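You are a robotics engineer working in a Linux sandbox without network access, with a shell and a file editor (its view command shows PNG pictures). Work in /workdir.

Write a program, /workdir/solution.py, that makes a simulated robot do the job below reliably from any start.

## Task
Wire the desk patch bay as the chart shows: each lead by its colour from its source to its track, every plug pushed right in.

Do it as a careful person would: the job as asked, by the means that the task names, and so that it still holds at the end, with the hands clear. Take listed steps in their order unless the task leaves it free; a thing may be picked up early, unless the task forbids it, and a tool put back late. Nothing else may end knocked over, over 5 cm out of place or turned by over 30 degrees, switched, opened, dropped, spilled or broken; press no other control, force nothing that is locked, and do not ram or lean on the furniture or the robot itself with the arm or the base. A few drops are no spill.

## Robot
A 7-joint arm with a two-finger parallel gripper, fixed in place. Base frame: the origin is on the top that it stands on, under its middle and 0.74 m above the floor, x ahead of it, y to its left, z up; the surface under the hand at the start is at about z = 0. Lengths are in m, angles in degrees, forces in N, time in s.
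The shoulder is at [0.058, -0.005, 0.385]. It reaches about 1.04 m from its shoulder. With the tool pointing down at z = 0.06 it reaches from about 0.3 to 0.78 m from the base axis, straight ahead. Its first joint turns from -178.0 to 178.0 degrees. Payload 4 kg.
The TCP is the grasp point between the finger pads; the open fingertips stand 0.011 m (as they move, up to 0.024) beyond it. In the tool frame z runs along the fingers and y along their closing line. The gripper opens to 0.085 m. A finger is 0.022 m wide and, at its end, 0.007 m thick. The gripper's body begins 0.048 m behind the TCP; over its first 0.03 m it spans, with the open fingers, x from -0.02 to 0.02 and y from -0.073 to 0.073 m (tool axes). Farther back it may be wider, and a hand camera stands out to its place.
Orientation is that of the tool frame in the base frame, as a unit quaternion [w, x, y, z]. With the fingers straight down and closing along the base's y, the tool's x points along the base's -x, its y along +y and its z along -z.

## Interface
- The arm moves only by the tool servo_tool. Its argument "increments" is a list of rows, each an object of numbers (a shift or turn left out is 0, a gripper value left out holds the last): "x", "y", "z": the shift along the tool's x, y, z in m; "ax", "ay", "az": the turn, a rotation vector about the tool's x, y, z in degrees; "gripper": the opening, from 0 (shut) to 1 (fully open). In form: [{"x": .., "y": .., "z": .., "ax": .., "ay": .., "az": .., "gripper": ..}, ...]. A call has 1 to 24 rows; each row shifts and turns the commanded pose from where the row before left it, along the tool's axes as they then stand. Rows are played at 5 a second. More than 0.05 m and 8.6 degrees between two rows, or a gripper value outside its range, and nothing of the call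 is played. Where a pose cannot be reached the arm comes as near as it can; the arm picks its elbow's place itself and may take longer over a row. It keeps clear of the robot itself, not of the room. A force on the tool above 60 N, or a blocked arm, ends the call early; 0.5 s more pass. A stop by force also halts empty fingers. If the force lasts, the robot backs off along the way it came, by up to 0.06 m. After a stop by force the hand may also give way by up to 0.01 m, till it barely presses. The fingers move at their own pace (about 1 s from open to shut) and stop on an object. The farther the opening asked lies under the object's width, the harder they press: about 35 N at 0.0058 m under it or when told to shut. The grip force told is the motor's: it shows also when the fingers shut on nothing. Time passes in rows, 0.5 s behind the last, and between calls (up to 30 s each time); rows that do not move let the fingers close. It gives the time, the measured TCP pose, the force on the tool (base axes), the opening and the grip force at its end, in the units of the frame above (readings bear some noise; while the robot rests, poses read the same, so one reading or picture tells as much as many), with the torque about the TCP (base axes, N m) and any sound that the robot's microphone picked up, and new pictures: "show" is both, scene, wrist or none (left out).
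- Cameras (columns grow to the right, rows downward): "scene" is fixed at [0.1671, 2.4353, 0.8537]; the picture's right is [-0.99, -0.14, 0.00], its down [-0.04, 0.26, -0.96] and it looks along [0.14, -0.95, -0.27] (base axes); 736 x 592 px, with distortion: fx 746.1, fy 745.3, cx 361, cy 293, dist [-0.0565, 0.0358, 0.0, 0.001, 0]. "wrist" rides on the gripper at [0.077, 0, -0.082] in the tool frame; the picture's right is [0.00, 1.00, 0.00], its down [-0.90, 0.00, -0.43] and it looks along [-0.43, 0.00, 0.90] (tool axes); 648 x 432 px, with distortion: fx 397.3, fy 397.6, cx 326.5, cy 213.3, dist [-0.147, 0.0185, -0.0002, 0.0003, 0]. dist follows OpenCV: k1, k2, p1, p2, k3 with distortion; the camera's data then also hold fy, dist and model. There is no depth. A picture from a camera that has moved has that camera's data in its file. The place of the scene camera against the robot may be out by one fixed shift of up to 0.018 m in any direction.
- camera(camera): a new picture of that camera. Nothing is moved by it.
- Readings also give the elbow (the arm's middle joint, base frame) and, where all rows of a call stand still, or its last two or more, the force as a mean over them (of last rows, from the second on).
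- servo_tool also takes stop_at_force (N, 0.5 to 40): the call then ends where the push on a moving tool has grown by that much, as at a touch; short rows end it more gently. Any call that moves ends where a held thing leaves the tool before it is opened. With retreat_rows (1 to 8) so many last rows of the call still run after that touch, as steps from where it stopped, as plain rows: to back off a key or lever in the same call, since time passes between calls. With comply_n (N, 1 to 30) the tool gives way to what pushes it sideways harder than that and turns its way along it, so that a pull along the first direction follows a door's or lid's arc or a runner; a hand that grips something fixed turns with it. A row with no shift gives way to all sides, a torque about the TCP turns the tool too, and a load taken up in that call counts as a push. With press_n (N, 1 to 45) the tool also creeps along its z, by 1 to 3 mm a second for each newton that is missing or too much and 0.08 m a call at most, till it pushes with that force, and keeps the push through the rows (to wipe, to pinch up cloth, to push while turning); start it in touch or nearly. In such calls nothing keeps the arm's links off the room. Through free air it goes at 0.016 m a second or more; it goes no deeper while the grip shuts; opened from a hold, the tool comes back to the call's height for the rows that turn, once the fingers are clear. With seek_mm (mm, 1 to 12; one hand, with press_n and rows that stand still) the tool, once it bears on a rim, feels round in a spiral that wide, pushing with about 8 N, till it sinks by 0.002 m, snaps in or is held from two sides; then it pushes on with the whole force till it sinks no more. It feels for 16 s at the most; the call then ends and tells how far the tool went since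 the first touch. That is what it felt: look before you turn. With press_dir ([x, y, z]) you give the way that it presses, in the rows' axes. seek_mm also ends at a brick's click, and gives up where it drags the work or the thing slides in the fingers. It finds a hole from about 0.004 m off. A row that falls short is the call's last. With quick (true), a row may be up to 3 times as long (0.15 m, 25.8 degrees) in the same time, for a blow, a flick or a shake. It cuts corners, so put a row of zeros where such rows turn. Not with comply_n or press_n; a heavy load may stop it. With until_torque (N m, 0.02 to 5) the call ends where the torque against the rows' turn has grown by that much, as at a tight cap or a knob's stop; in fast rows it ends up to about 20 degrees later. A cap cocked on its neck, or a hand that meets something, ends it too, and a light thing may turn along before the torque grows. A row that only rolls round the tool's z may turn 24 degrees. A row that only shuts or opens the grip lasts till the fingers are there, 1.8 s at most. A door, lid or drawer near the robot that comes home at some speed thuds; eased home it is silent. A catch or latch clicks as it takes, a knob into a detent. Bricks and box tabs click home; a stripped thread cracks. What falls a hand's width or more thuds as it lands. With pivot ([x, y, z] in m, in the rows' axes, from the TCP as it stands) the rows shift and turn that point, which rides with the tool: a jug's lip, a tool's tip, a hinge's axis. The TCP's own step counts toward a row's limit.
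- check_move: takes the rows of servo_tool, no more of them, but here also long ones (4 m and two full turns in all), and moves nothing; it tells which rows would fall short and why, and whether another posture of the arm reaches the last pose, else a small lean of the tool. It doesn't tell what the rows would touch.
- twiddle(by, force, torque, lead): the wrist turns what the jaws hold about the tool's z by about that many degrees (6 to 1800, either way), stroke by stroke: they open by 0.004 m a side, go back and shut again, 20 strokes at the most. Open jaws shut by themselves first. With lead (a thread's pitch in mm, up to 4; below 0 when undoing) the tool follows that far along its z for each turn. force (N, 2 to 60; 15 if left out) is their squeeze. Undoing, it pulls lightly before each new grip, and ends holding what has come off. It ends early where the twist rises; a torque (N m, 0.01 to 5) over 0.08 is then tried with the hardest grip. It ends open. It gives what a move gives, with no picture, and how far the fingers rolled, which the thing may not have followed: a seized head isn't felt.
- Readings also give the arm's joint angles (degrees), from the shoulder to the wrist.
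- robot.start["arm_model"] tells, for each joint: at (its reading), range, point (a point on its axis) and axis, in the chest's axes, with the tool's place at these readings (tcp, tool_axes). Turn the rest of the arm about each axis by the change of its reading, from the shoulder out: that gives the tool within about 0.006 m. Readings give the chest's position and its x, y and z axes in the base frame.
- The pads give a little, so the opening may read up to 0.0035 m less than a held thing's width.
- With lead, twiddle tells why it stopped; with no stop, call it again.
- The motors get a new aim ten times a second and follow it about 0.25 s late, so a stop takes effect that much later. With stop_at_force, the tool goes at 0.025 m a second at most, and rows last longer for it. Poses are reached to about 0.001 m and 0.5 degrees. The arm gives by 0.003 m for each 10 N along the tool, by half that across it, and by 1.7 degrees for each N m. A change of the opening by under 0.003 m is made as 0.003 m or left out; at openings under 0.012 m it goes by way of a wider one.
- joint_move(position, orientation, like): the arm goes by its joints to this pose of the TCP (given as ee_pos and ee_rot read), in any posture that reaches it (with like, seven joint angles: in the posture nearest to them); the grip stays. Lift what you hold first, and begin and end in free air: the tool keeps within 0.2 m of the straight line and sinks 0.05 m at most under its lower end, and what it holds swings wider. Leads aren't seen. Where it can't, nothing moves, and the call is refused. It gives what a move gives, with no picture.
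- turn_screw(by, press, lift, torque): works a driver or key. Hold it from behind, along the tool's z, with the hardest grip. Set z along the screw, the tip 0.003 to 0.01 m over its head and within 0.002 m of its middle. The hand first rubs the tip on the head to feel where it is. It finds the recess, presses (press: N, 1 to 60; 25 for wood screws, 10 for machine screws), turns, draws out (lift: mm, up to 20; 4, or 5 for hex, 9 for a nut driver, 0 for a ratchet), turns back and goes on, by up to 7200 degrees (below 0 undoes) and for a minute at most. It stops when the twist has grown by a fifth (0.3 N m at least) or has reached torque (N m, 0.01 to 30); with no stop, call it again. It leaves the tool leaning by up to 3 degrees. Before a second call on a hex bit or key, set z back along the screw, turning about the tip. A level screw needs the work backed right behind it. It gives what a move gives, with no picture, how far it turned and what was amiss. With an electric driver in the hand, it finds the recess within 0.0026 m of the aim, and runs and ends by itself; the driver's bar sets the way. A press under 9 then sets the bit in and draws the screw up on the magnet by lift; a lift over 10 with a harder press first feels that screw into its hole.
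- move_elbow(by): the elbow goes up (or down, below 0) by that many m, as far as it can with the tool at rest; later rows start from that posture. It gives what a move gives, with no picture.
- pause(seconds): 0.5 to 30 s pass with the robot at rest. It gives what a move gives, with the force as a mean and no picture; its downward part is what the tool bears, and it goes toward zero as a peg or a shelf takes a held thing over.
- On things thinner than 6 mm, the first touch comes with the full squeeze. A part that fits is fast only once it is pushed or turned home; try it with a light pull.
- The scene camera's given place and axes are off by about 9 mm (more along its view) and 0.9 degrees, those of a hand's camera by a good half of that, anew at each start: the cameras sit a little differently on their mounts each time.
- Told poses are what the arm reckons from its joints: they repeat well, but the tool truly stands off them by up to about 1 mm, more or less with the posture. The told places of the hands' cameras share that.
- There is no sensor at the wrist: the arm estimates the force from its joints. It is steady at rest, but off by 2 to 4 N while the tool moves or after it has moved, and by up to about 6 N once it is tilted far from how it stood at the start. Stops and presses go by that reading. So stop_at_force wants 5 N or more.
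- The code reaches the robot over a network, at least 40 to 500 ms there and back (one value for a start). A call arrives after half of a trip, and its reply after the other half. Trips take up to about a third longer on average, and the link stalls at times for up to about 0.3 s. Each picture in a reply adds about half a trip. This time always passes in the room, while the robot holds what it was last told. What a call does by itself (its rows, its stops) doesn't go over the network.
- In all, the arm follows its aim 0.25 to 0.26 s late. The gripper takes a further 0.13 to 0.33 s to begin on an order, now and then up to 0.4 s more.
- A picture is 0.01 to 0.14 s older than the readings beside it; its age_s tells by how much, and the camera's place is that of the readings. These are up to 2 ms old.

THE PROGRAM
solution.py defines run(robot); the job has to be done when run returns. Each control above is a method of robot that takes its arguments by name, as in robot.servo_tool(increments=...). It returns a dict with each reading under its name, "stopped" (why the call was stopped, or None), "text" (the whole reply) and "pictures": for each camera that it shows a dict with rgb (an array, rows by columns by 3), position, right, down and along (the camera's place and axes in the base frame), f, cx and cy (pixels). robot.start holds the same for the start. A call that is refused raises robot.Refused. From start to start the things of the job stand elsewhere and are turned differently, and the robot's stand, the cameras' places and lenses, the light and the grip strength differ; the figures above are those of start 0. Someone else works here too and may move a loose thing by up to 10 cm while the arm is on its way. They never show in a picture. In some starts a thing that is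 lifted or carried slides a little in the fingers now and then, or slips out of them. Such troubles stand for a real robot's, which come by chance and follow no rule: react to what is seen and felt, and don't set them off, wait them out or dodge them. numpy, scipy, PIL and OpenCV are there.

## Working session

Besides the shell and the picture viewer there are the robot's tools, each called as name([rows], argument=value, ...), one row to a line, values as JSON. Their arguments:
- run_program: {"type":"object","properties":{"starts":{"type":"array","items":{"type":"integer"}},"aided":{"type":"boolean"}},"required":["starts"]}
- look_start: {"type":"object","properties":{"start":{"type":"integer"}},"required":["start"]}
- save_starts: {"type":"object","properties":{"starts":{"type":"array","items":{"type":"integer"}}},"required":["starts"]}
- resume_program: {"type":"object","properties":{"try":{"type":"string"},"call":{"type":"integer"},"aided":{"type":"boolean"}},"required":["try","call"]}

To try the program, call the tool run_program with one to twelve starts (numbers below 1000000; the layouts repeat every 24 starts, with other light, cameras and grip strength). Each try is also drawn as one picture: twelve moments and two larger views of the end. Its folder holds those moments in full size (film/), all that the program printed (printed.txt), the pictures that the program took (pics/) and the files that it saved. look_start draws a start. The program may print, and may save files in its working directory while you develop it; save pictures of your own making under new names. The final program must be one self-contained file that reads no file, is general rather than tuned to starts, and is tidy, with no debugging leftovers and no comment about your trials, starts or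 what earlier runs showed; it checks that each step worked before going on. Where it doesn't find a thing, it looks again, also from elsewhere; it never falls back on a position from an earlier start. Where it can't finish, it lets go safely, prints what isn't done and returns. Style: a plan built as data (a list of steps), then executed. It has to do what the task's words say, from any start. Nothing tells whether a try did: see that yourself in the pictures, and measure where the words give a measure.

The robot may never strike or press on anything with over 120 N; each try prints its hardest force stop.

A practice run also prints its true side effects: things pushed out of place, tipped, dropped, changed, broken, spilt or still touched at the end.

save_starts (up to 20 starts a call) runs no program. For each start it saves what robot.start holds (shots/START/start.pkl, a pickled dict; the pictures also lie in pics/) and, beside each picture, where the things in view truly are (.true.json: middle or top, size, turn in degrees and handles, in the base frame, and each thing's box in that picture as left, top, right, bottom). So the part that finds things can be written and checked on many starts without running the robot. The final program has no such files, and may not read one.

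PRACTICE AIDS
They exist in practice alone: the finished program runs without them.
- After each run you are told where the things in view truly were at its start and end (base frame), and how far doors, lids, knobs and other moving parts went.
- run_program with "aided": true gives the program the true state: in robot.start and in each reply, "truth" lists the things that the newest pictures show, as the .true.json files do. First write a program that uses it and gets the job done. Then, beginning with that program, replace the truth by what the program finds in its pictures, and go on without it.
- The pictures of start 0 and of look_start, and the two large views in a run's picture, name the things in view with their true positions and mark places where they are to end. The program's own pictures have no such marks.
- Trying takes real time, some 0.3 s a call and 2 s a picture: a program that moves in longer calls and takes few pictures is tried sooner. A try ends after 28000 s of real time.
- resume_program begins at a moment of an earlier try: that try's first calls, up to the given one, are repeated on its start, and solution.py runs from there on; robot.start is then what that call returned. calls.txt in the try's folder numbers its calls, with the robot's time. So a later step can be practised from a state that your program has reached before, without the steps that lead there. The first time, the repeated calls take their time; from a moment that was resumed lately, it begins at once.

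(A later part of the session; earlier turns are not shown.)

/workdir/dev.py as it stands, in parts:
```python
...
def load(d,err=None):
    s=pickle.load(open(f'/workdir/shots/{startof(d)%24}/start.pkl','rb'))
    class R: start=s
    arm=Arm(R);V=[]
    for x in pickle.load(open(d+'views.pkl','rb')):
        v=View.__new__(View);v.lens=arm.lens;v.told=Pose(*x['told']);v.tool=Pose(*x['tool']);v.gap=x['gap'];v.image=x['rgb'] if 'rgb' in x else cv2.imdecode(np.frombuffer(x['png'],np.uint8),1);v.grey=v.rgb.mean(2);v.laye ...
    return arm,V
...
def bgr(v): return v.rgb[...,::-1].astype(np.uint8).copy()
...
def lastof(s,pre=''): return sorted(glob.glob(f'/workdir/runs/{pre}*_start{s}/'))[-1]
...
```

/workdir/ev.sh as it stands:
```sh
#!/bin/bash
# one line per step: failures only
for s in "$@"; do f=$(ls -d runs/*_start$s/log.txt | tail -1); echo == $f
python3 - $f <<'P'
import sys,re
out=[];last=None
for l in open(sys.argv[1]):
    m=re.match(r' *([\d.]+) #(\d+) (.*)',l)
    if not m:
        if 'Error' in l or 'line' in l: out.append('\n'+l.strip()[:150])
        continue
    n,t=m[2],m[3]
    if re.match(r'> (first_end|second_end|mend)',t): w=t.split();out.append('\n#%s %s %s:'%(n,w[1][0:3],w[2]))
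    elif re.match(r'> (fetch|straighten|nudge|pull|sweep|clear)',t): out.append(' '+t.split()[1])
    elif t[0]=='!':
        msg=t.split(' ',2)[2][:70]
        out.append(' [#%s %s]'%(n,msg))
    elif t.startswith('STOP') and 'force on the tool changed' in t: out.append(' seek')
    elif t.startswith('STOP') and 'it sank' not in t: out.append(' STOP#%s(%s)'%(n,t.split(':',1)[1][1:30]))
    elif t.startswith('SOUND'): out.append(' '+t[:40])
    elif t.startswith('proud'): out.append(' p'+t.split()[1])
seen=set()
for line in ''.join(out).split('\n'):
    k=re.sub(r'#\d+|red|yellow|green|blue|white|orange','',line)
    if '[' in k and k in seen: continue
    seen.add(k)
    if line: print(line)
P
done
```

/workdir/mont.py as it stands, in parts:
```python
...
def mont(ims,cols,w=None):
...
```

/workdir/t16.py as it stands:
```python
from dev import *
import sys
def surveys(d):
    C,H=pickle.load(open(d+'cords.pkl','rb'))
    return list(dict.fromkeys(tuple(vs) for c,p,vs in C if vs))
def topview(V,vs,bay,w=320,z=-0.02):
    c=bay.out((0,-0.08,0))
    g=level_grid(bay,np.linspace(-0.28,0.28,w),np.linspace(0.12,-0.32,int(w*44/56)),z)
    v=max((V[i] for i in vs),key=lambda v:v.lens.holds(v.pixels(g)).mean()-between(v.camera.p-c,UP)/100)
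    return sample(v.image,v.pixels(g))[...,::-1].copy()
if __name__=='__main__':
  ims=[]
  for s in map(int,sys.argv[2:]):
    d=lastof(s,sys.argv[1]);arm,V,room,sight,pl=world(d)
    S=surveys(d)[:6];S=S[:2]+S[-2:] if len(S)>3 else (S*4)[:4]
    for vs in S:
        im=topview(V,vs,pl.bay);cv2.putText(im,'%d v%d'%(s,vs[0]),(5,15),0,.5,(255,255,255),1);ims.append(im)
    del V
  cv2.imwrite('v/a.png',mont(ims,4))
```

run_program(starts=[0,1,2,4,5,7,8,10], aided=true)

```text
start 0: the program ran to its end; ended at 2094 s after 1217 calls; force stops 0; side effects: none; picture: runs/023_start0/film.png
truly, at the start (base frame, m): red patch lead middle [0.79, -0.105, 0.003]; red plug middle [0.743, 0.003, 0.006], turned -146.0 degrees; red plug middle [0.706, -0.022, 0.006], turned -146.0 degrees; yellow patch lead middle [0.29, -0.167, 0.003]; yellow plug middle [0.307, -0.051, 0.006], turned -154.0 degrees; yellow plug middle [0.266, -0.07, 0.006], turned -154.0 degrees; green patch lead middle [0.95, -0.222, 0.003]; green plug middle [0.931, -0.106, 0.006], turned -160.0 degrees; green plug middle [0.889, -0.121, 0.006], turned -160.0 degrees; blue patch lead middle [0.184, -0.148, 0.003]; blue plug middle [0.18, -0.03, 0.006], turned -167.0 degrees; blue plug middle [0.136, -0.041, 0.006], turned -167.0 degrees; white patch lead middle [0.134, -0.256, 0.004]; white plug middle [0.173, -0.145, 0.007], turned 171.0 degrees; white plug middle [0.13, -0.137, 0.006], turned 171.0 degrees; orange patch lead middle [0.654, -0.148, 0.003]
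truly, at the end (base frame, m): red patch lead middle [0.52, -0.23, 0.124]; red plug middle [0.6, -0.242, 0.052], turned -66.0 degrees; red plug middle [0.504, -0.178, 0.052], turned -9.0 degrees; yellow patch lead middle [0.572, -0.226, 0.155]; yellow plug middle [0.6, -0.178, 0.052], turned -10.0 degrees; yellow plug middle [0.552, -0.242, 0.052], turned 134.0 degrees; green patch lead middle [0.458, -0.137, 0.087]; green plug middle [0.358, -0.132, 0.011], turned 135.0 degrees; green plug middle [0.408, -0.178, 0.052], turned 179.0 degrees; blue patch lead middle [0.514, -0.228, 0.154]; blue plug middle [0.552, -0.178, 0.052], turned -8.0 degrees; blue plug middle [0.456, -0.242, 0.052], turned 15.0 degrees; white patch lead middle [0.442, -0.229, 0.087]; white plug middle [0.36, -0.178, 0.052], turned -63.0 degrees; white plug middle [0.528, -0.164, 0.053], turned 154.0 degrees; orange patch lead middle [0.406, -0.241, 0.084]

start 1: the program ran to its end; ended at 1811 s after 1047 calls; force stops 0; side effects: none; picture: runs/023_start1/film.png
truly, at the start (base frame, m): red patch lead middle [0.409, 0.105, 0.003]; red plug middle [0.307, 0.046, 0.006], turned -49.0 degrees; red plug middle [0.336, 0.012, 0.006], turned -49.0 degrees; yellow patch lead middle [0.679, -0.316, 0.003]; yellow plug middle [0.565, -0.319, 0.006], turned -44.0 degrees; yellow plug middle [0.598, -0.35, 0.006], turned -44.0 degrees; green patch lead middle [0.368, 0.213, 0.003]; green plug middle [0.252, 0.19, 0.006], turned -67.0 degrees; green plug middle [0.269, 0.148, 0.006], turned -68.0 degrees; blue patch lead middle [0.818, -0.509, 0.003]; blue plug middle [0.701, -0.523, 0.006], turned -73.0 degrees; blue plug middle [0.714, -0.565, 0.006], turned -73.0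 degrees; white patch lead middle [0.932, -0.267, 0.003]; white plug middle [0.824, -0.314, 0.006], turned -55.0 degrees; white plug middle [0.849, -0.351, 0.006], turned -55.0 degrees; orange patch lead middle [0.384, -0.049, 0.003]
truly, at the end (base frame, m): red patch lead middle [0.547, -0.129, 0.128]; red plug middle [0.547, -0.154, 0.052], turned 140.0 degrees; red plug middle [0.525, -0.041, 0.052], turned 89.0 degrees; yellow patch lead middle [0.549, -0.098, 0.137]; yellow plug middle [0.48, -0.087, 0.052], turned 133.0 degrees; yellow plug middle [0.558, -0.075, 0.052], turned -4.0 degrees; green patch lead middle [0.56, -0.171, 0.123]; green plug middle [0.593, -0.109, 0.052], turned 132.0 degrees; green plug middle [0.615, -0.222, 0.052], turned 143.0 degrees; blue patch lead middle [0.556, -0.172, 0.136]; blue plug middle [0.626, -0.143, 0.052], turned 30.0 degrees; blue plug middle [0.513, -0.12, 0.052], turned -45.0 degrees; white patch lead middle [0.604, -0.227, 0.121]; white plug middle [0.649, -0.256, 0.052], turned -17.0 degrees; white plug middle [0.66, -0.177, 0.052], turned -60.0 degrees; orange patch lead middle [0.625, -0.186, 0.091]

start 2: the program ran to its end; ended at 1651 s after 1012 calls; force stops 0; side effects: deskbay blue a on the floor; deskbay blue b on the floor; picture: runs/023_start2/film.png
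truly, at the start (base frame, m): red patch lead middle [0.39, 0.154, 0.005]; red plug middle [0.272, 0.158, 0.006], turned -81.0 degrees; red plug middle [0.278, 0.119, 0.007], turned -81.0 degrees; yellow patch lead middle [0.688, -0.288, 0.003]; yellow plug middle [0.57, -0.287, 0.006], turned -80.0 degrees; yellow plug middle [0.578, -0.331, 0.006], turned -80.0 degrees; green patch lead middle [0.334, 0.239, 0.003]; green plug middle [0.216, 0.246, 0.006], turned -82.0 degrees; green plug middle [0.222, 0.202, 0.006], turned -82.0 degrees; blue patch lead middle [0.803, -0.395, 0.003]; blue plug middle [0.698, -0.45, 0.006], turned -52.0 degrees; blue plug middle [0.726, -0.485, 0.006], turned -52.0 degrees; white patch lead middle [0.802, -0.229, 0.004]; white plug middle [0.71, -0.301, 0.008], turned -39.0 degrees; white plug middle [0.74, -0.331, 0.006], turned -42.0 degrees; orange patch lead middle [0.384, 0.116, 0.003]
truly, at the end (base frame, m): red patch lead middle [0.41, -0.105, 0.092]; red plug middle [0.484, -0.156, 0.01], turned -86.0 degrees; red plug middle [0.476, -0.084, 0.056], turned -41.0 degrees; yellow patch lead middle [0.336, -0.026, 0.112]; yellow plug middle [0.409, -0.016, 0.052], turned 134.0 degrees; yellow plug middle [0.388, -0.059, 0.016], turned -178.0 degrees; green patch lead middle [0.488, -0.125, 0.05]; green plug middle [0.544, -0.151, 0.052], turned 155.0 degrees; green plug middle [0.552, -0.222, 0.007], turned -133.0 degrees; white patch lead middle [0.581, -0.153, 0.161]; white plug middle [0.578, -0.185, 0.052], turned -35.0 degrees; white plug middle [0.589, -0.106, 0.052], turned -56.0 degrees; orange patch lead middle [0.445, -0.15, 0.101]; orange plug middle [0.511, -0.118, 0.052], turned 146.0 degrees; orange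 plug middle [0.513, -0.201, 0.016], turned 132.0 degrees

start 4: the program ran to its end; ended at 2677 s after 1089 calls; force stops 0; side effects: none; picture: runs/023_start4/film.png
truly, at the start (base frame, m): red patch lead middle [0.755, 0.265, 0.003]; red plug middle [0.718, 0.378, 0.006], turned -150.0 degrees; red plug middle [0.679, 0.356, 0.006], turned -151.0 degrees; yellow patch lead middle [0.349, 0.032, 0.025]; yellow plug middle [0.27, 0.112, 0.006], turned -124.0 degrees; yellow plug middle [0.246, 0.074, 0.007], turned -124.0 degrees; green patch lead middle [0.902, 0.33, 0.003]; green plug middle [0.831, 0.424, 0.006], turned -131.0 degrees; green plug middle [0.801, 0.391, 0.006], turned -131.0 degrees; blue plug middle [0.233, -0.284, 0.006], turned -120.0 degrees; white patch lead middle [0.424, -0.178, 0.003]; white plug middle [0.317, -0.129, 0.006], turned -103.0 degrees; orange patch lead middle [0.513, 0.189, 0.024]; orange plug middle [0.552, 0.293, 0.007], turned -166.0 degrees; orange plug middle [0.508, 0.28, 0.007], turned -162.0 degrees
truly, at the end (base frame, m): red patch lead middle [0.286, 0.13, 0.003]; red plug middle [0.376, -0.002, 0.007], turned 41.0 degrees; red plug middle [0.363, 0.27, 0.007], turned 144.0 degrees; yellow patch lead middle [0.555, 0.166, 0.15]; yellow plug middle [0.597, 0.114, 0.052], turned -35.0 degrees; yellow plug middle [0.586, 0.192, 0.052], turned 34.0 degrees; green patch lead middle [0.498, 0.103, 0.135]; green plug middle [0.45, 0.057, 0.052], turned -135.0 degrees; green plug middle [0.563, 0.079, 0.052], turned -177.0 degrees; blue patch lead middle [0.515, 0.186, 0.151]; blue plug middle [0.551, 0.159, 0.052], turned 48.0 degrees; blue plug middle [0.49, 0.243, 0.032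], turned 107.0 degrees; white patch lead middle [0.42, -0.182, 0.003]; white plug middle [0.307, -0.146, 0.007], turned -98.0 degrees; white plug middle [0.306, -0.178, 0.007], turned -104.0 degrees; orange patch lead middle [0.431, 0.057, 0.139]

start 5: the program ran to its end; ended at 2043 s after 1149 calls; force stops 1, the hardest at 60 N; side effects: none; picture: runs/023_start5/film.png
truly, at the start (base frame, m): red patch lead middle [0.822, 0.286, 0.005]; red plug middle [0.775, 0.397, 0.007], turned -147.0 degrees; red plug middle [0.726, 0.356, 0.006], turned -138.0 degrees; yellow patch lead middle [0.322, -0.034, 0.003]; yellow plug middle [0.314, 0.084, 0.006], turned -165.0 degrees; yellow plug middle [0.27, 0.072, 0.006], turned -165.0 degrees; green patch lead middle [0.788, 0.384, 0.003]; green plug middle [0.711, 0.474, 0.006], turned -128.0 degrees; green plug middle [0.683, 0.439, 0.006], turned -129.0 degrees; blue patch lead middle [0.325, -0.198, 0.003]; white patch lead middle [0.464, -0.183, 0.003]; white plug middle [0.365, -0.118, 0.006], turned -112.0 degrees; white plug middle [0.348, -0.16, 0.006], turned -112.0 degrees; orange patch lead middle [0.673, 0.267, 0.005]; orange plug middle [0.62, 0.318, 0.007], turned -170.0 degrees; orange plug middle [0.575, 0.317, 0.007], turned -167.0 degrees
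truly, at the end (base frame, m): red patch lead middle [0.566, 0.223, 0.091]; red plug middle [0.471, 0.186, 0.012], turned 159.0 degrees; red plug middle [0.553, 0.16, 0.056], turned -147.0 degrees; yellow patch lead middle [0.448, 0.153, 0.009]; yellow plug middle [0.363, 0.114, 0.007], turned 83.0 degrees; yellow plug middle [0.383, 0.055, 0.008], turned 152.0 degrees; green patch lead middle [0.523, 0.146, 0.097]; green plug middle [0.485, 0.092, 0.052], turned -136.0 degrees; blue patch lead middle [0.544, 0.188, 0.045]; blue plug middle [0.616, 0.29, 0.007], turned -45.0 degrees; blue plug middle [0.587, 0.194, 0.052], turned 35.0 degrees; white patch lead middle [0.487, 0.134, 0.094]; white plug middle [0.414, 0.102, 0.023], turned -44.0 degrees; white plug middle [0.451, 0.058, 0.052], turned 44.0 degrees; orange patch lead middle [0.43, 0.174, 0.057]; orange plug middle [0.347, 0.128, 0.007], turned -85.0 degrees

start 7: the program ran to its end; ended at 3364 s after 1497 calls; force stops 0; side effects: none; picture: runs/023_start7/film.png
truly, at the start (base frame, m): red patch lead middle [0.625, 0.416, 0.003]; red plug middle [0.57, 0.52, 0.006], turned -141.0 degrees; red plug middle [0.535, 0.492, 0.006], turned -141.0 degrees; yellow patch lead middle [0.299, 0.085, 0.003]; yellow plug middle [0.22, 0.174, 0.006], turned -125.0 degrees; green patch lead middle [0.801, 0.389, 0.003]; green plug middle [0.754, 0.498, 0.006], turned -145.0 degrees; green plug middle [0.717, 0.472, 0.006], turned -145.0 degrees; white plug middle [0.277, -0.004, 0.007], turned -141.0 degrees; orange patch lead middle [0.645, 0.317, 0.003]; orange plug middle [0.581, 0.406, 0.006], turned -146.0 degrees; orange plug middle [0.544, 0.381, 0.006], turned -146.0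 degrees
truly, at the end (base frame, m): red patch lead middle [0.451, 0.329, 0.078]; red plug middle [0.343, 0.411, 0.008], turned -138.0 degrees; red plug middle [0.482, 0.231, 0.052], turned 42.0 degrees; yellow patch lead middle [0.48, 0.247, 0.108]; yellow plug middle [0.448, 0.135, 0.052], turned -55.0 degrees; yellow plug middle [0.55, 0.298, 0.052], turned 37.0 degrees; green patch lead middle [0.383, 0.156, 0.073]; green plug middle [0.345, 0.29, 0.011], turned 31.0 degrees; green plug middle [0.414, 0.163, 0.052], turned 46.0 degrees; blue patch lead middle [0.472, 0.228, 0.091]; blue plug middle [0.516, 0.265, 0.052], turned 36.0 degrees; blue plug middle [0.493, 0.151, 0.052], turned 43.0 degrees; white patch lead middle [0.311, 0.155, 0.069]; white plug middle [0.374, 0.195, 0.007], turned -30.0 degrees; white plug middle [0.38, 0.129, 0.052], turned 36.0 degrees; orange patch lead middle [0.393, 0.152, 0.081]

start 8: the program ran to its end; ended at 2505 s after 1242 calls; force stops 0; side effects: none; picture: runs/023_start8/film.png
truly, at the start (base frame, m): red patch lead middle [0.713, 0.306, 0.003]; yellow patch lead middle [0.434, -0.222, 0.003]; yellow plug middle [0.362, -0.129, 0.007], turned -131.0 degrees; yellow plug middle [0.333, -0.162, 0.006], turned -132.0 degrees; green patch lead middle [0.905, 0.274, 0.003]; white patch lead middle [0.283, -0.065, 0.003]; orange patch lead middle [0.568, 0.224, 0.003]
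truly, at the end (base frame, m): red patch lead middle [0.467, 0.177, 0.066]; red plug middle [0.57, 0.188, 0.051], turned 80.0 degrees; red plug middle [0.482, 0.089, 0.052], turned 35.0 degrees; yellow patch lead middle [0.509, 0.185, 0.067]; yellow plug middle [0.566, 0.097, 0.052], turned 21.0 degrees; yellow plug middle [0.55, 0.157, 0.052], turned 37.0 degrees; green patch lead middle [0.703, 0.134, 0.009]; green plug middle [0.839, 0.202, 0.007], turned -58.0 degrees; blue patch lead middle [0.459, 0.112, 0.047]; blue plug middle [0.526, 0.218, 0.007], turned -45.0 degrees; blue plug middle [0.516, 0.123, 0.052], turned 25.0 degrees; white patch lead middle [0.478, 0.239, 0.026]; white plug middle [0.434, 0.111, 0.01], turned 111.0 degrees; white plug middle [0.59, 0.201, 0.007], turned 37.0 degrees; orange patch lead middle [0.392, 0.009, 0.099]; orange plug middle [0.448, 0.055, 0.052], turned 36.0 degrees

start 10: the program ran to its end; ended at 1699 s after 1017 calls; force stops 0; side effects: none; picture: runs/023_start10/film.png
truly, at the start (base frame, m): red patch lead middle [0.128, 0.365, 0.006]; red plug middle [0.131, 0.245, 0.007], turned 10.0 degrees; red plug middle [0.172, 0.257, 0.006], turned 12.0 degrees; yellow patch lead middle [0.719, 0.197, 0.003]; yellow plug middle [0.654, 0.098, 0.006], turned -22.0 degrees; yellow plug middle [0.696, 0.082, 0.006], turned -22.0 degrees; green patch lead middle [0.087, 0.395, 0.003]; green plug middle [0.05, 0.284, 0.006], turned -29.0 degrees; blue patch lead middle [0.851, 0.184, 0.003]; blue plug middle [0.847, 0.065, 0.006], turned 13.0 degrees; blue plug middle [0.89, 0.075, 0.006], turned 13.0 degrees; white patch lead middle [0.792, 0.276, 0.003]; white plug middle [0.768,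 0.161, 0.006], turned 0.0 degrees; white plug middle [0.813, 0.16, 0.006], turned 0.0 degrees; orange patch lead middle [0.292, 0.191, 0.003]; orange plug middle [0.304, 0.081, 0.006], turned 5.0 degrees
truly, at the end (base frame, m): red patch lead middle [0.392, 0.205, 0.108]; red plug middle [0.35, 0.292, 0.052], turned 90.0 degrees; red plug middle [0.446, 0.228, 0.052], turned -91.0 degrees; yellow patch lead middle [0.413, 0.198, 0.085]; yellow plug middle [0.35, 0.228, 0.052], turned -135.0 degrees; yellow plug middle [0.343, 0.107, 0.024], turned -81.0 degrees; green patch lead middle [0.475, 0.211, 0.115]; green plug middle [0.446, 0.292, 0.052], turned 168.0 degrees; green plug middle [0.542, 0.228, 0.052], turned -161.0 degrees; blue patch lead middle [0.394, 0.169, 0.101]; blue plug middle [0.489, 0.245, 0.071], turned 140.0 degrees; blue plug middle [0.398, 0.228, 0.052], turned 177.0 degrees; white patch lead middle [0.542, 0.224, 0.104]; white plug middle [0.542, 0.292, 0.052], turned 164.0 degrees; white plug middle [0.59, 0.228, 0.052], turned 8.0 degrees; orange patch lead middle [0.57, 0.25, 0.091]
```

```bash
cd /workdir; ./ev.sh 0 1 2 4 5 7 8 10; python3 t16.py 023 0 1 2 7 10
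```

```text
== runs/023_start0/log.txt
#41 fir orange: p-0.2
#99 fir yellow: p-0.4
#159 fir blue: p10.2 p-0.2
#226 fir red: fetch seek p19.2 p0.0
#335 fir green: fetch p-0.2
#435 fir white: fetch [#521 there is no way to track 6]
#547 fir white: fetch [#572 the white lead can't be reached]
#576 fir white: fetch seek p4.2 p4.4 p2.8 p0.0
#704 sec red: seek p-0.2
#756 sec yellow: straighten straighten [#803 the fingers came down on something]
#807 sec yellow: straighten [#827 the fingers came down on something]
#831 sec yellow: straighten p0.0 STOP#895(the arm was blocked (hand on )
#897 sec green: [#922 the fingers came down on something]
#926 sec green: straighten straighten [#971 the second green plug can't be gripped]
#975 sec green: [#988 the fingers came down on something] STOP#989(the held thing left the tool;)
#992 sec blue: p0.0
#1057 sec white: straighten [#1097 the second white plug can't be reached]
#1133 sec orange: straighten p7.6 p0.2
== runs/023_start1/log.txt
#38 fir yellow: seek p-0.6
#99 fir white: fetch p10.0 p10.2 p-0.2
#217 fir green: p1.0 p0.0
#286 fir orange: p-0.2
#341 fir red: p10.4 p0.2
#409 fir blue: fetch p10.6 p-0.2
#519 sec orange: straighten straighten [#583 the second orange plug can't be gripped]
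#587 sec orange: straighten [#595 the second orange plug can't be reached]
#599 sec orange: seek p5.0 p0.0
#666 sec white: [#682 the white lead is not where it was]
#686 sec white: straighten [#697 the white lead is not where it was]
#701 sec white: straighten p-0.4
#776 sec blue: p4.8 p-0.2
#844 sec green: p-0.8
#894 sec yellow: p10.0 p0.0
#964 sec red: p20.4 p19.8 p0.2
== runs/023_start2/log.txt
== runs/023_start4/log.txt
#39 fir orange: fetch p0.0
#135 fir yellow: p10.6 p0.2
#222 fir blue: p0.2
#291 fir red: fetch fetch [#360 there is no way to a free place for the red lead]
#366 fir red: fetch [#455 there is no way to track 3]
#461 fir red: fetch [#488 there is no way to a free place for the red lead]
#494 fir green: fetch p4.8 p-0.2
#614 fir white: [#635 the white lead is not where it was]
#639 fir white: [#659 the fingers came down on something]
#687 sec yellow: seek seek STOP#728(the arm was blocked (forearm ) STOP#730(the arm was blocked (forearm ) STOP#732(the arm was blocked (forearm ) p18.8 p0.2 STOP#748(the arm was blocked (forearm )
#762 sec green: p0.0
#828 sec blue: seek seek seek [#877 the blue plug did not find its socket]
#886 sec blue: straighten [#934 the second blue plug can't be reached]
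#987 sec orange: straighten p19.6 p0.0
== runs/023_start5/log.txt
#41 fir orange: fetch p10.6 p-0.2
#144 fir yellow: [#209 there is no way to track 1]
#264 fir yellow: fetch [#384 there is no way to track 1] STOP#396(the arm was blocked (arm near) [#396 a move was stopped: stopped in row 1: the arm was blocked (arm near th]
#402 fir yellow: [#430 the yellow lead is not where it was]
#434 fir blue: p10.6 p0.0
#504 fir red: fetch p4.8 p5.0 p5.0 p5.4 [#636 the plug did not go home]
#640 fir green: fetch seek p0.6 STOP#731(the arm was blocked (forearm )
#747 fir white: p0.4
#810 sec red: [#834 the fingers came down on something] STOP#836(the held thing left the tool;)
#838 sec red: [#851 the fingers came down on something]
#855 sec red: straighten [#861 the second red plug can't be reached]
#865 sec green: straighten [#899 the fingers came down on something]
#903 sec green: p10.4 p0.0
#1001 sec white: [#1012 the white lead is not where it was]
#1016 sec white: straighten [#1058 the white lead is not where it was]
#1097 sec orange: straighten STOP#1110(the force on the tool passed ) [#1110 a move was stopped: stopped in row 1: the force on the tool passed its]
#1131 sec orange: straighten [#1145 the fingers shut to 31.4 mm] STOP#1147(the held thing left the tool;)
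== runs/023_start7/log.txt
#45 fir red: p11.0 p0.2
#118 fir orange: fetch p0.4
#229 fir yellow: seek p5.0 p-0.2
#332 fir blue: seek p10.0 p0.0
#418 fir green: fetch p0.2
#547 fir white: [#585 there is no way to track 6]
#610 fir white: fetch [#721 there is no way to track 6]
#733 fir white: seek p21.4 p0.4
#802 sec red: straighten straighten [#872 the second red plug can't be gripped]
#1065 sec yellow: seek seek STOP#1112(the arm was blocked (hand on ) seek STOP#1121(the arm was blocked (hand on ) [#1122 the yellow plug did not find its socket] seek STOP#1126(the arm was blocked (hand on )
#1128 sec yellow: straighten [#1136 the second yellow plug can't be reached]
#1150 sec green: straighten [#1177 the fingers came down on something]
#1181 sec green: straighten [#1203 the fingers shut to 3.9 mm]
#1249 sec blue: straighten [#1322 the fingers shut to 0.0 mm]
#1326 sec blue: p4.4 p0.4
#1426 sec orange: straighten p0.0
== runs/023_start8/log.txt
#42 fir orange: p-0.2
#105 fir yellow: p0.2
#162 fir blue: p10.8 p-0.2
#231 fir red: fetch p6.2 p0.2
#342 fir green: fetch [#450 there is no way to track 5]
#460 fir green: [#503 there is no way to track 5]
#566 fir white: [#621 there is no way to track 6]
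#685 fir white: [#699 the white lead is not where it was]
#703 sec red: straighten straighten [#754 the second red plug can't be gripped]
#886 sec yellow: straighten [#909 the fingers came down on something] STOP#911(the held thing left the tool;)
#913 sec yellow: straighten straighten [#950 the second yellow plug can't be reached]
#954 sec yellow: seek seek p9.8 p13.4 p14.2 p13.6 [#1039 the plug did not go home]
#1043 sec blue: straighten [#1073 the second blue plug can't be reached]
#1097 sec orange: straighten [#1126 the fingers came down on something]
#1130 sec orange: straighten STOP#1147(the arm was blocked; the comm) [#1147 a move was stopped: stopped in row 8: the arm was blocked; the command]
#1155 sec orange: straighten p-0.4
== runs/023_start10/log.txt
#39 fir yellow: seek p-0.4
#99 fir white: fetch [#123 the white lead is not where it was]
#127 fir white: fetch p2.2 p0.0
#232 fir green: p1.0 p-0.4
#312 fir orange: p-0.2
#366 fir red: p-0.2
#421 fir blue: fetch p10.0 p-0.2
#560 sec orange: straighten seek p18.8 p10.8 p0.0
#674 sec white: straighten seek p0.2
#762 sec blue: seek p13.2 p5.8 p5.0 p2.4 [#851 the plug did not go home]
#855 sec green: seek p3.4 p0.2
#920 sec yellow: straighten [#926 the second yellow plug can't be reached]
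#950 sec red: p3.4 p-0.4Traceback (most recent call last):
  File "<stdin>", line 15, in <module>
IndexError: list index out of range
```

View /workdir/v/a.png

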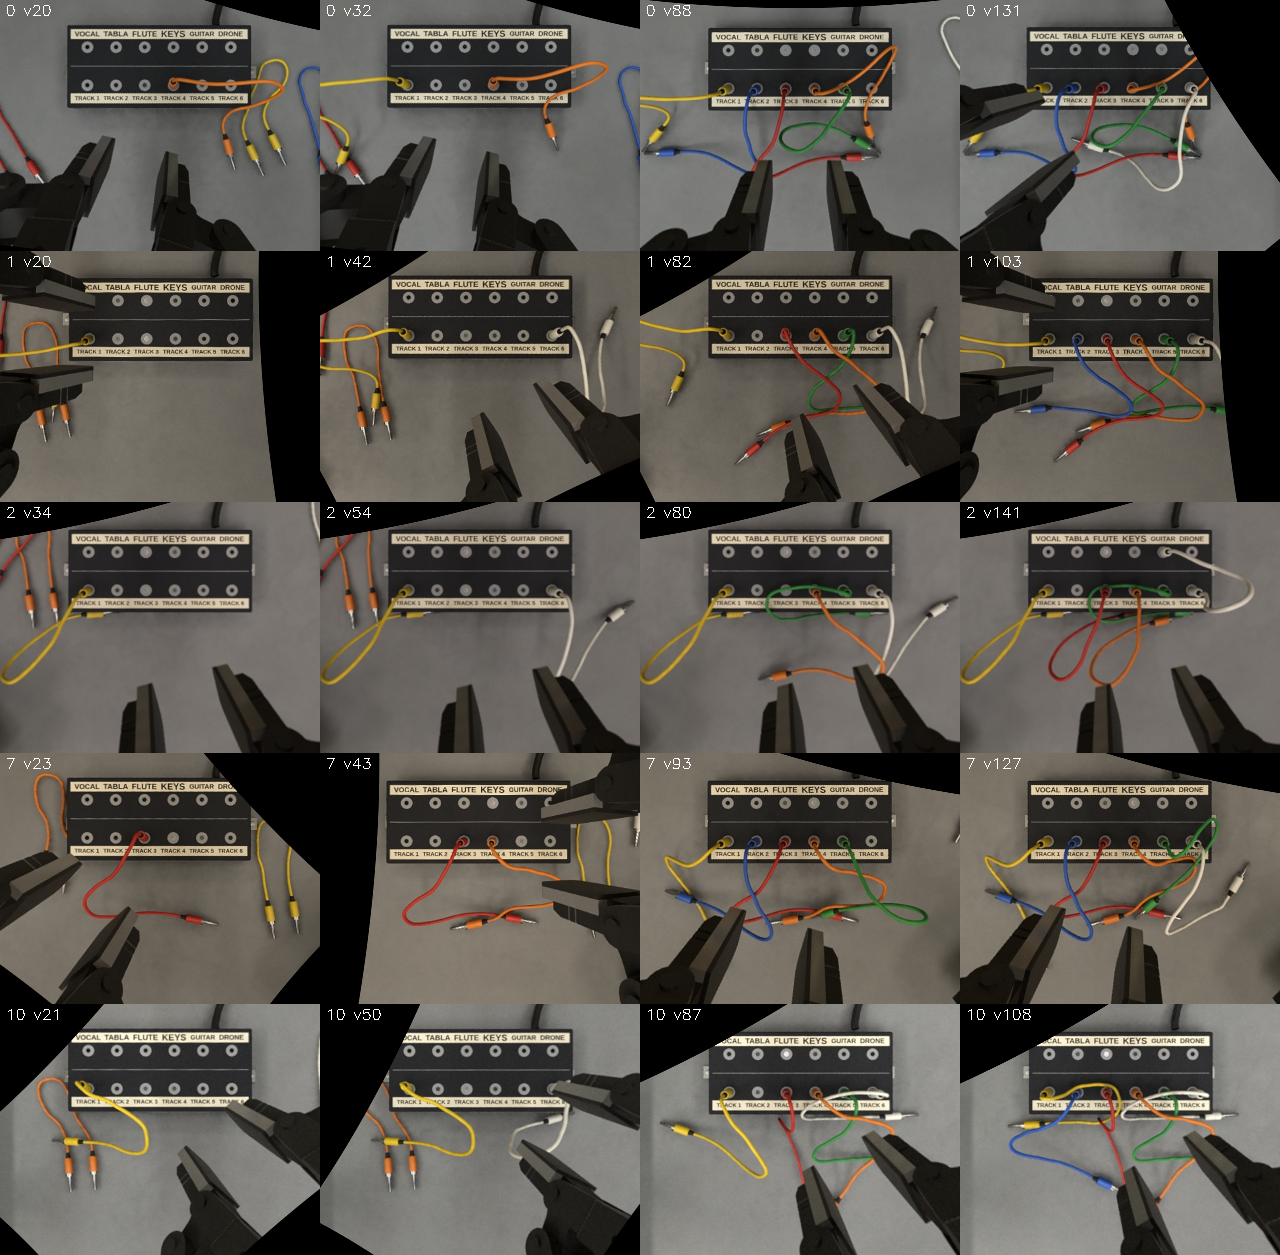

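```bash
cd /workdir && which gcc cc g++ clang tcc; python3 -c "import numba" 2>&1 | tail -1; python3 - <<'E'
from t16 import *
ims=[]
for s,pre in ((1,'023'),(10,'023'),(0,'023'),(0,'021'),(1,'021')):
    d=lastof(s,pre);arm,V=load(d)
    try:
        C=pickle.load(open(d+'cords.pkl','rb'));C=C[0] if isinstance(C,tuple) else C
        S=list(dict.fromkeys(tuple(vs) for c,p,vs in C if vs))
    except Exception as e: print(e);continue
    for i in S[-1][:4]: ims.append(cv2.resize(bgr(V[i])[:290,110:540],None,fx=.75,fy=.75,interpolation=cv2.INTER_AREA))
cv2.imwrite('v/a.png',mont(ims,4))
E
```

```text
ModuleNotFoundError: No module named 'numba'which: no gcc in (/usr/local/sbin:/usr/local/bin:/usr/sbin:/usr/bin:/sbin:/bin)
which: no cc in (/usr/local/sbin:/usr/local/bin:/usr/sbin:/usr/bin:/sbin:/bin)
which: no g++ in (/usr/local/sbin:/usr/local/bin:/usr/sbin:/usr/bin:/sbin:/bin)
which: no clang in (/usr/local/sbin:/usr/local/bin:/usr/sbin:/usr/bin:/sbin:/bin)
which: no tcc in (/usr/local/sbin:/usr/local/bin:/usr/sbin:/usr/bin:/sbin:/bin)
Traceback (most recent call last):
  File "<stdin>", line 4, in <module>
  File "/workdir/dev.py", line 11, in load
    for x in pickle.load(open(d+'views.pkl','rb')):
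             ~~~~~~~~~~~^^^^^^^^^^^^^^^^^^^^^^^^^^
EOFError: Ran out of input
```

View /workdir/v/a.png

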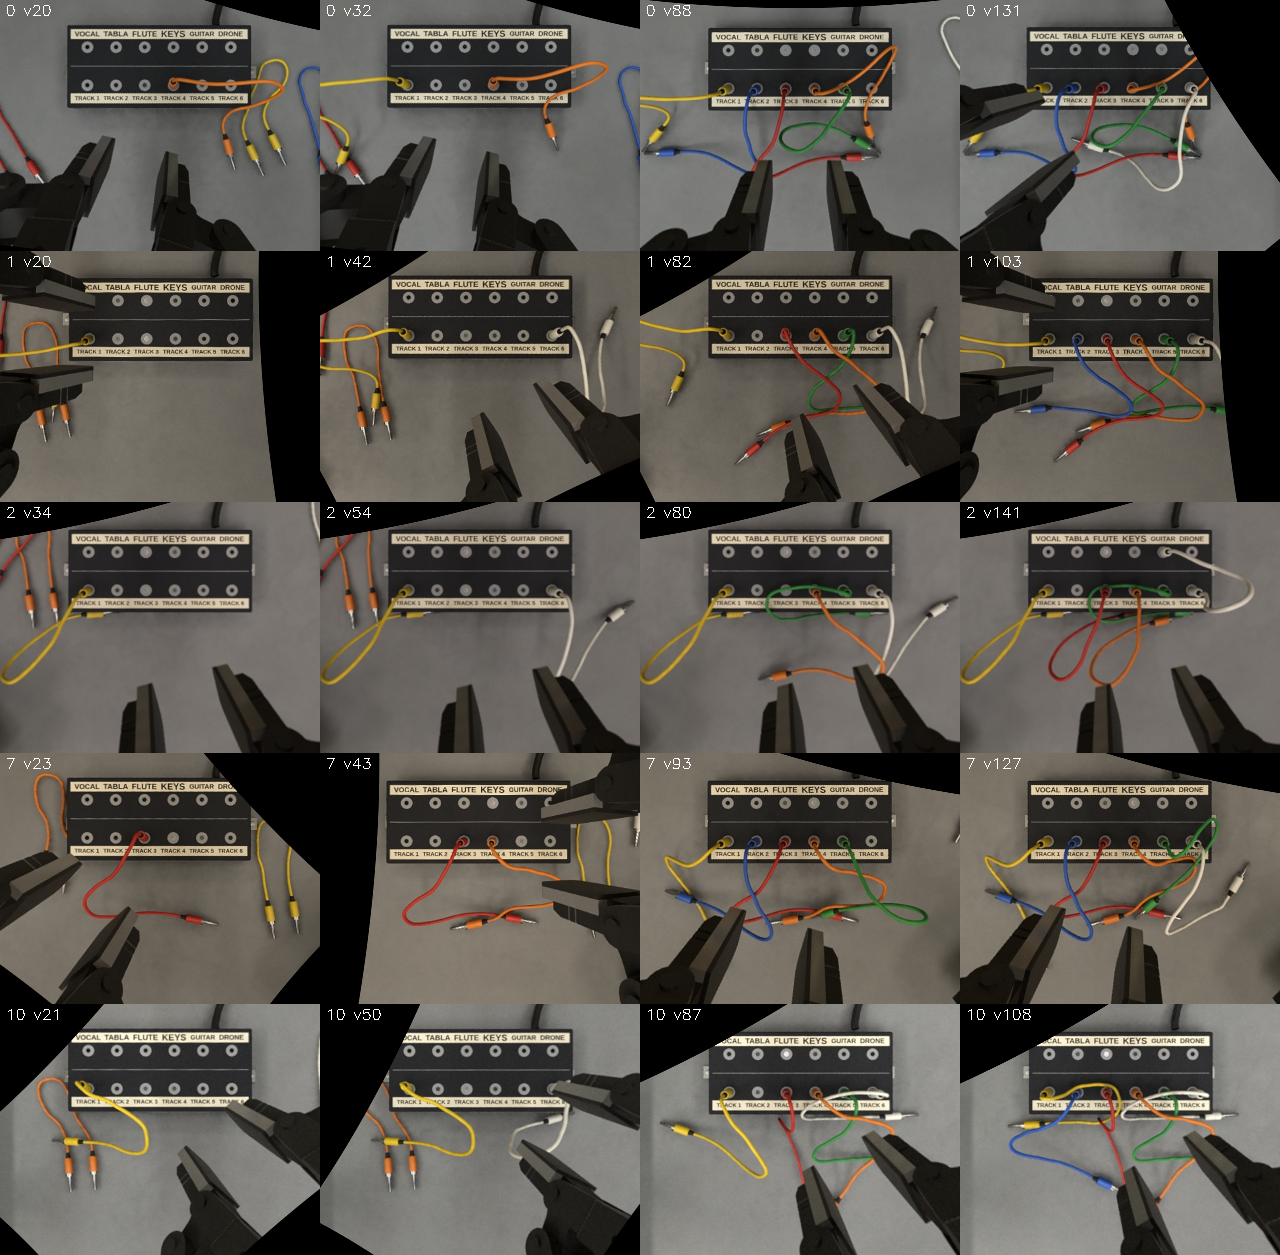

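```bash
cd /workdir && python3 - <<'E'
from t16 import *
ims=[]
for s,pre in ((1,'023'),(10,'023'),(0,'023'),(4,'023')):
    d=lastof(s,pre);arm,V=load(d)
    S=surveys(d)
    for i in S[-1][:4]: ims.append(cv2.resize(bgr(V[i])[:290,110:540],None,fx=.75,fy=.75,interpolation=cv2.INTER_AREA))
cv2.imwrite('v/b.png',mont(ims,4))
E
grep -h "blocked" runs/023_start[4578]/calls.txt runs/023_start[4578]/printed.txt | cut -c1-260 | head -8; grep -h "STOP" runs/023_start[457]/log.txt | grep blocked | cut -c1-170 | head; tail -5 runs/023_start2/log.txt | cut -c1-200
```

```text
1662.2 #728 STOP stopped in row 10: the arm was blocked (forearm on something outside); [0.5984, 0.0944, 0.0874] [3.4, -1.8, -3.7]
1664.4 #730 STOP stopped in row 4: the arm was blocked (forearm on something outside);  [0.5983, 0.0944, 0.0874] [2.8, -1.3, -4.5]
1666.6 #732 STOP stopped in row 3: the arm was blocked (forearm on something outside);  [0.5983, 0.0944, 0.0874] [2.3, -0.4, -5.2]
1688.1 #748 STOP stopped in row 2: the arm was blocked (forearm on something outside);  [0.594, 0.0729, 0.1079] [4.3, -2.5, -2.2]
 690.9 #396 STOP stopped in row 1: the arm was blocked (arm near the robot's body); the [0.4089, 0.0759, 0.5824] [-2.0, 1.4, -1.6]
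1332.8 #731 STOP stopped in row 2: the arm was blocked (forearm on something outside);  [0.5138, 0.0608, 0.082] [-1.5, 0.1, -0.2]
2504.6 #1112 STOP stopped in row 7: the arm was blocked (hand on something outside); the [0.5634, 0.1902, 0.0955] [-3.0, 2.2, 3.4]
2519.2 #1121 STOP stopped in row 10: the arm was blocked (hand on something outside); th [0.5643, 0.1914, 0.0955] [-1.5, 2.1, -0.1]
2526.9 #1126 STOP stopped in row 2: the arm was blocked (hand on something outside); the [0.5545, 0.1842, 0.1039] [-0.9, 1.9, 0.0]
1644.5 #1008 to second [] 0.1s
1644.5 #1008 > straighten red Plug([ 0.4744 -0.1514  0.0153] [ 0.8  -0.57 -0.2 ] 0.61) [V214, V215] [0, 2] 
1644.5 #1008 any grips 0 [] 0.3s
1644.5 #1008 ! straighten the second red plug can't be reached
1644.5 #1008 > put_down 
```

View /workdir/v/b.png

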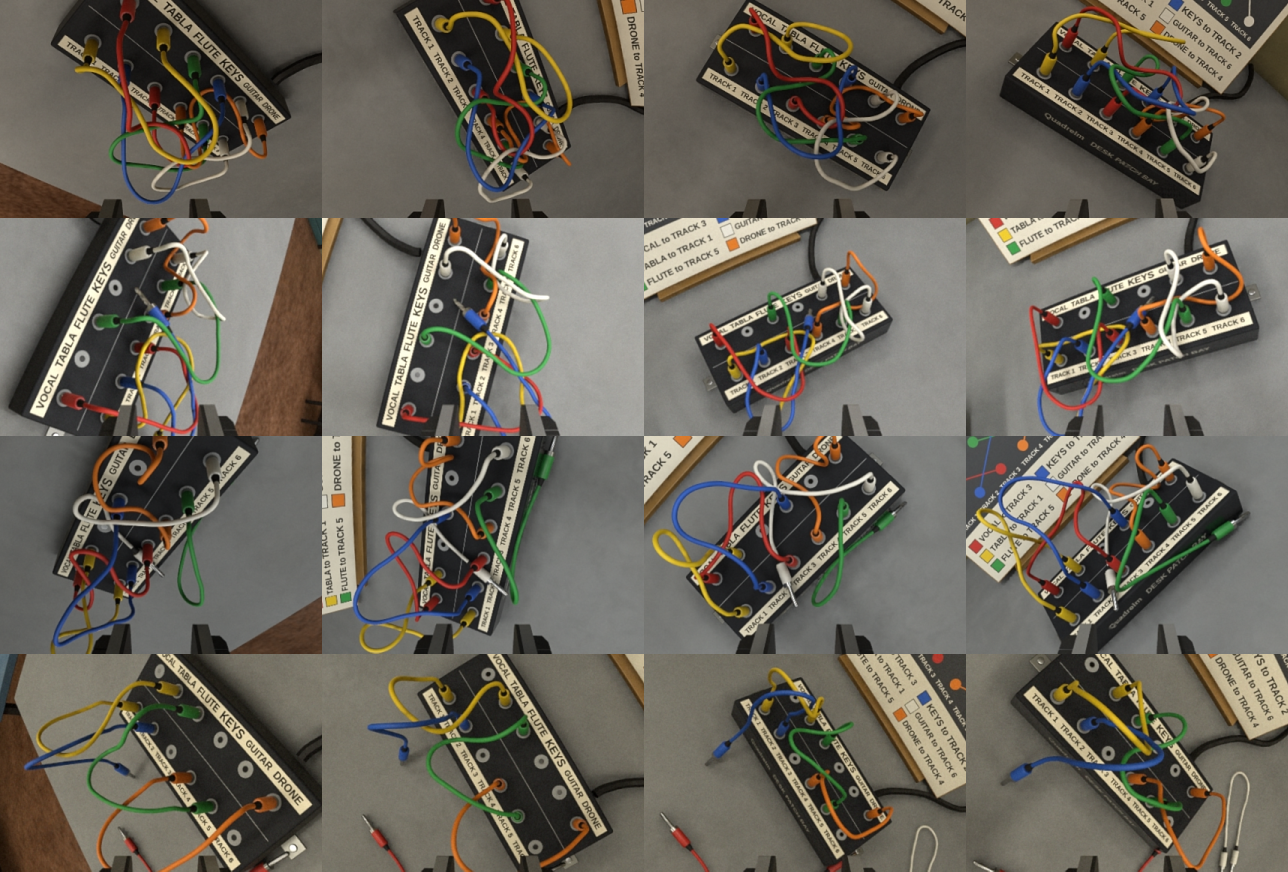

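```bash
cd /workdir && sed -i 's/elif t\[0\]==.!.:/elif t[0]=="!" and len(t.split())>2:/' ev.sh; ./ev.sh 2; grep -c "slipped" runs/0*/log.txt | grep -v ":0"; grep -h "left the tool" runs/0*/log.txt | wc -l; grep -B3 "left the tool" runs/02*/log.txt | grep -v "put_down\|^--\| view " | cut -c6-130 | head -20
```

```text
== runs/023_start2/log.txt
14
021_start1/log.txt-1428.2 #799 checked Plug([ 0.4579 -0.0382  0.0421] [-0.6   0.19 -0.78] 0.94) err [-2.3  4.   1.7] tilt 38/
021_start1/log.txt-1434.0 #804 in hand Plug([-0.0061  0.0003  0.0254] [ 0.66 -0.02  0.75] 4.59) 0.0141 err [ 0.1  0.3 -0.8] t
021_start1/log.txt:1441.5 #807 STOP stopped in row 5: the held thing left the tool; the commanded pose is  [0.3822, -0.1243, 
021_start1/log.txt:1441.5 #807 ! travel a move was stopped: stopped in row 5: the held thing left the tool; the commanded pos
022_start0/log.txt- 913.8 #487 checked Plug([ 0.1505 -0.1232  0.0081] [-0.57  0.81 -0.09] 0.66) err [-0.4  2.6  0.1] tilt 84/
022_start0/log.txt- 916.1 #489 ! take the fingers came down on something
022_start0/log.txt: 918.3 #491 STOP stopped in row 2: the held thing left the tool; the commanded pose is  [0.1744, -0.1609, 
022_start0/log.txt-1980.8 #1015 checked Plug([ 0.4221 -0.0827  0.0088] [ 0.17  0.98 -0.12] 0.94) 
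022_start0/log.txt-1983.7 #1017 ! take the fingers came down on something
022_start0/log.txt:1986.4 #1018 STOP stopped in row 1: the held thing left the tool; the commanded pose is  [0.4208, -0.0745,
022_start0/log.txt:1987.4 #1019 STOP stopped in row 3: the held thing left the tool; the commanded pose is  [0.4127, -0.07, 0
022_start2/log.txt- 208.4 #117 proud 11.0 [0.062]
022_start2/log.txt- 215.9 #122 pressed (np.float64(17.7),) [ 0.4191 -0.0077  0.1111] [-1.9  2.3 17.2] 0.0084
022_start2/log.txt- 220.0 #124 pressed (np.float64(29.7),) [ 0.4192 -0.0079  0.0996] [-6.7  2.5 28.1] 0.017
022_start2/log.txt: 222.6 #125 STOP stopped in row 2: the held thing left the tool; the commanded pose is  [0.4176, -0.008, 0
022_start5/log.txt- 242.6 #142 proud 3.8 []
022_start5/log.txt- 250.5 #147 pressed (np.float64(30.5),) [0.5269 0.1203 0.0702] [-4.5 -2.9 27.9] 0.009
022_start5/log.txt- 253.8 #149 pressed (np.float64(44.5),) [0.5265 0.1197 0.07  ] [-6.7 -1.2 43.8] 0.0058
022_start5/log.txt: 255.3 #150 STOP stopped in row 2: the held thing left the tool; the commanded pose is  [0.5241, 0.1181, 0
023_start0/log.txt-1749.8 #986 checked Plug([ 0.378  -0.1124  0.0094] [-0.84  0.53 -0.16] 0.92) err [-3.  -6.  -7.5] tilt 81/Traceback (most recent call last):
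  File "<stdin>", line 15, in <module>
IndexError: list index out of range
```

```bash
cd /workdir && sed -i "s/elif t.startswith('STOP') and 'it sank' not in t: out.append(' STOP#%s(%s)'%(n,t.split(':',1)\[1\]\[1:30\]))/elif t.startswith('STOP') and 'it sank' not in t: out.append(' STOP#%s(%s)'%(n,t.split(':',1)[-1][1:40]))/" ev.sh; ./ev.sh 2; grep -n "SOUND\|floor" runs/023_start2/log.txt runs/023_start2/printed.txt runs/023_start2/calls.txt | head -5 | cut -c1-200; awk '/first_end blue/{s=1} s' runs/023_start2/log.txt | grep -v " view \|check:\|pressed" | head -32 | cut -c1-170
```

```text
== runs/023_start2/log.txt
#39 fir yellow: fetch p11.2 p0.4
#155 fir white: fetch p-0.8
#249 fir green: p9.8 p0.0
#317 fir orange: p-0.2
#372 fir red: p17.2 p5.0 p5.0 p5.2 [#448 the plug did not go home]
#452 fir blue: fetch STOP#493(TOP the arm was blocked (hand on someth) [#505 there is no way to a free place for the blue lead]
#536 fir blue: STOP#568(the held thing left the tool; the comma) [#568 a move was stopped: stopped in row 11: the held thing left the tool; t]
#573 fir blue: [#610 no loose blue plug was found]
#614 sec orange: [#627 the fingers came down on something]
#631 sec orange: straighten [#643 the second orange plug can't be reached]
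#657 sec white: p-0.6
#760 sec green: [#787 the green lead is not where it was]
#852 sec red: straighten [#924 the red lead is not where it was]
 777.2 #452 > first_end blue 
 787.0 #458 plugs blue ['Plug([ 0.7363 -0.4769  0.0075] [-0.75 -0.66 -0.06] 0.85)err [1.3 0.3 0.9] tilt 86/90', 'Plug([ 0.7073 -0.4427  0.0074] [-0.76 -0.65 -0.05] 0.84)e
 791.4 #461 plugs blue ['Plug([ 0.7366 -0.4766  0.0079] [-0.76 -0.65 -0.08] 0.90)err [1.5 0.7 1. ] tilt 85/90', 'Plug([ 0.7082 -0.4418  0.0082] [-0.76 -0.65 -0.09] 0.89)e
 791.4 #461 found blue [([0.436, -0.131, -0.038], -5), ([0.391, -0.126, -0.037], -5)]
 791.4 #461 rests [(7.2, 8), (9.2, 14), (7.2, 0), (14.4, 22), (9.6, -8), (25.7, 32), (15.1, -18)] 0.6s
 791.4 #461 > fetch blue [Plug([ 0.7366 -0.4766  0.0079] [-0.76 -0.65 -0.08] 0.90), Plug([ 0.7082 -0.4418  0.0082] [-0.76 -0.65 -0.09] 0.89)] [V97, V98] [0, 1] 
 808.0 #470 any grips 19 [Grip(cable a45 c2.6 Plug([ 0.8309 -0.3387  0.0025] [0.96 0.27 0.  ] 1.00)), Grip(cable a45 c2.8 Plug([ 0.8309 -0.3387  0.0025] [ 1.   -0.04  0. 
 808.0 #470 lanes 59 [[Pose([0.081 0.408 0.388] z[ 0.27  0.65 -0.71]), Pose([0.386 0.281 0.028] z[ 0.27  0.65 -0.71])]] 2.5s
 808.0 #470 > take blue Grip(cable a45 c2.6 Plug([ 0.8309 -0.3387  0.0025] [0.96 0.27 0.  ] 1.00)) [V97, V98] [Pose([ 0.817 -0.343  0.084] z[ 0.68  0.19 -0.71]), Pose([ 0
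 825.2 #474 joint_move [-38.3, 51.3, -1.0, 40.7, -38.7, 63.5, 63.6]
 825.2 #476 travel failed Pose([ 0.796 -0.348  0.086] z[ 0.68  0.19 -0.71])
 825.2 #476 > take blue Grip(cable a45 c2.6 Plug([ 0.8309 -0.3387  0.0025] [0.96 0.27 0.  ] 1.00)) [V97, V98] [Pose([ 0.817 -0.343  0.084] z[ 0.68  0.19 -0.71])] 
 830.2 #479 checked Plug([ 0.8309 -0.3387  0.0025] [0.96 0.27 0.  ] 1.00) 
 832.6 #481 checked Plug([ 0.8309 -0.3387  0.0025] [0.96 0.27 0.  ] 1.00) 
 838.4 #485 travel failed Pose([0.081 0.408 0.388] z[ 0.27  0.65 -0.71])
 838.4 #485 travel failed Pose([0.053 0.379 0.388] z[ 0.27  0.65 -0.71])
 838.4 #487 travel failed Pose([0.432 0.054 0.388] z[ 0.65  0.27 -0.71])
 859.2 #493 STOP the arm was blocked (hand on something outside); the commanded pose is [0.5543, 0.3212, 0.587] [1.6, 2.6, -1.4]
 859.2 #493 joint_move [37.6, 24.7, 10.0, 45.6, -5.4, 87.8, -36.1]
 859.2 #495 travel failed Pose([0.221 0.609 0.388] z[ 0.71  0.   -0.71])
 859.2 #497 travel failed Pose([0.045 0.443 0.388] z[ 0.27  0.65 -0.71])
 864.3 #501 travel failed Pose([ 0.215 -0.009  0.388] z[-0.65  0.27 -0.71])
 864.3 #503 travel failed Pose([-0.038  0.321  0.388] z[-0.    0.71 -0.71])
 864.3 #505 travel failed Pose([0.227 0.385 0.388] z[ 0.5   0.5  -0.71])
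 864.3 #505 ! fetch there is no way to a free place for the blue lead
 864.3 #505 > put_down 
 866.4 #506 lanes 59 [[Pose([0.081 0.408 0.388] z[ 0.27  0.65 -0.71]), Pose([0.386 0.281 0.028] z[ 0.27  0.65 -0.71])]] 2.7s
 866.4 #508 travel failed Pose([0.081 0.408 0.388] z[ 0.27  0.65 -0.71])
 866.4 #510 travel failed Pose([0.053 0.379 0.388] z[ 0.27  0.65 -0.71])
 866.4 #512 travel failed Pose([0.432 0.054 0.388] z[ 0.65  0.27 -0.71])
 876.2 #518 joint_move [74.8, 26.3, -0.7, 43.5, 0.6, 81.4, -63.9]
 876.2 #520 travel failed Pose([0.221 0.609 0.388] z[ 0.71  0.   -0.71])
```

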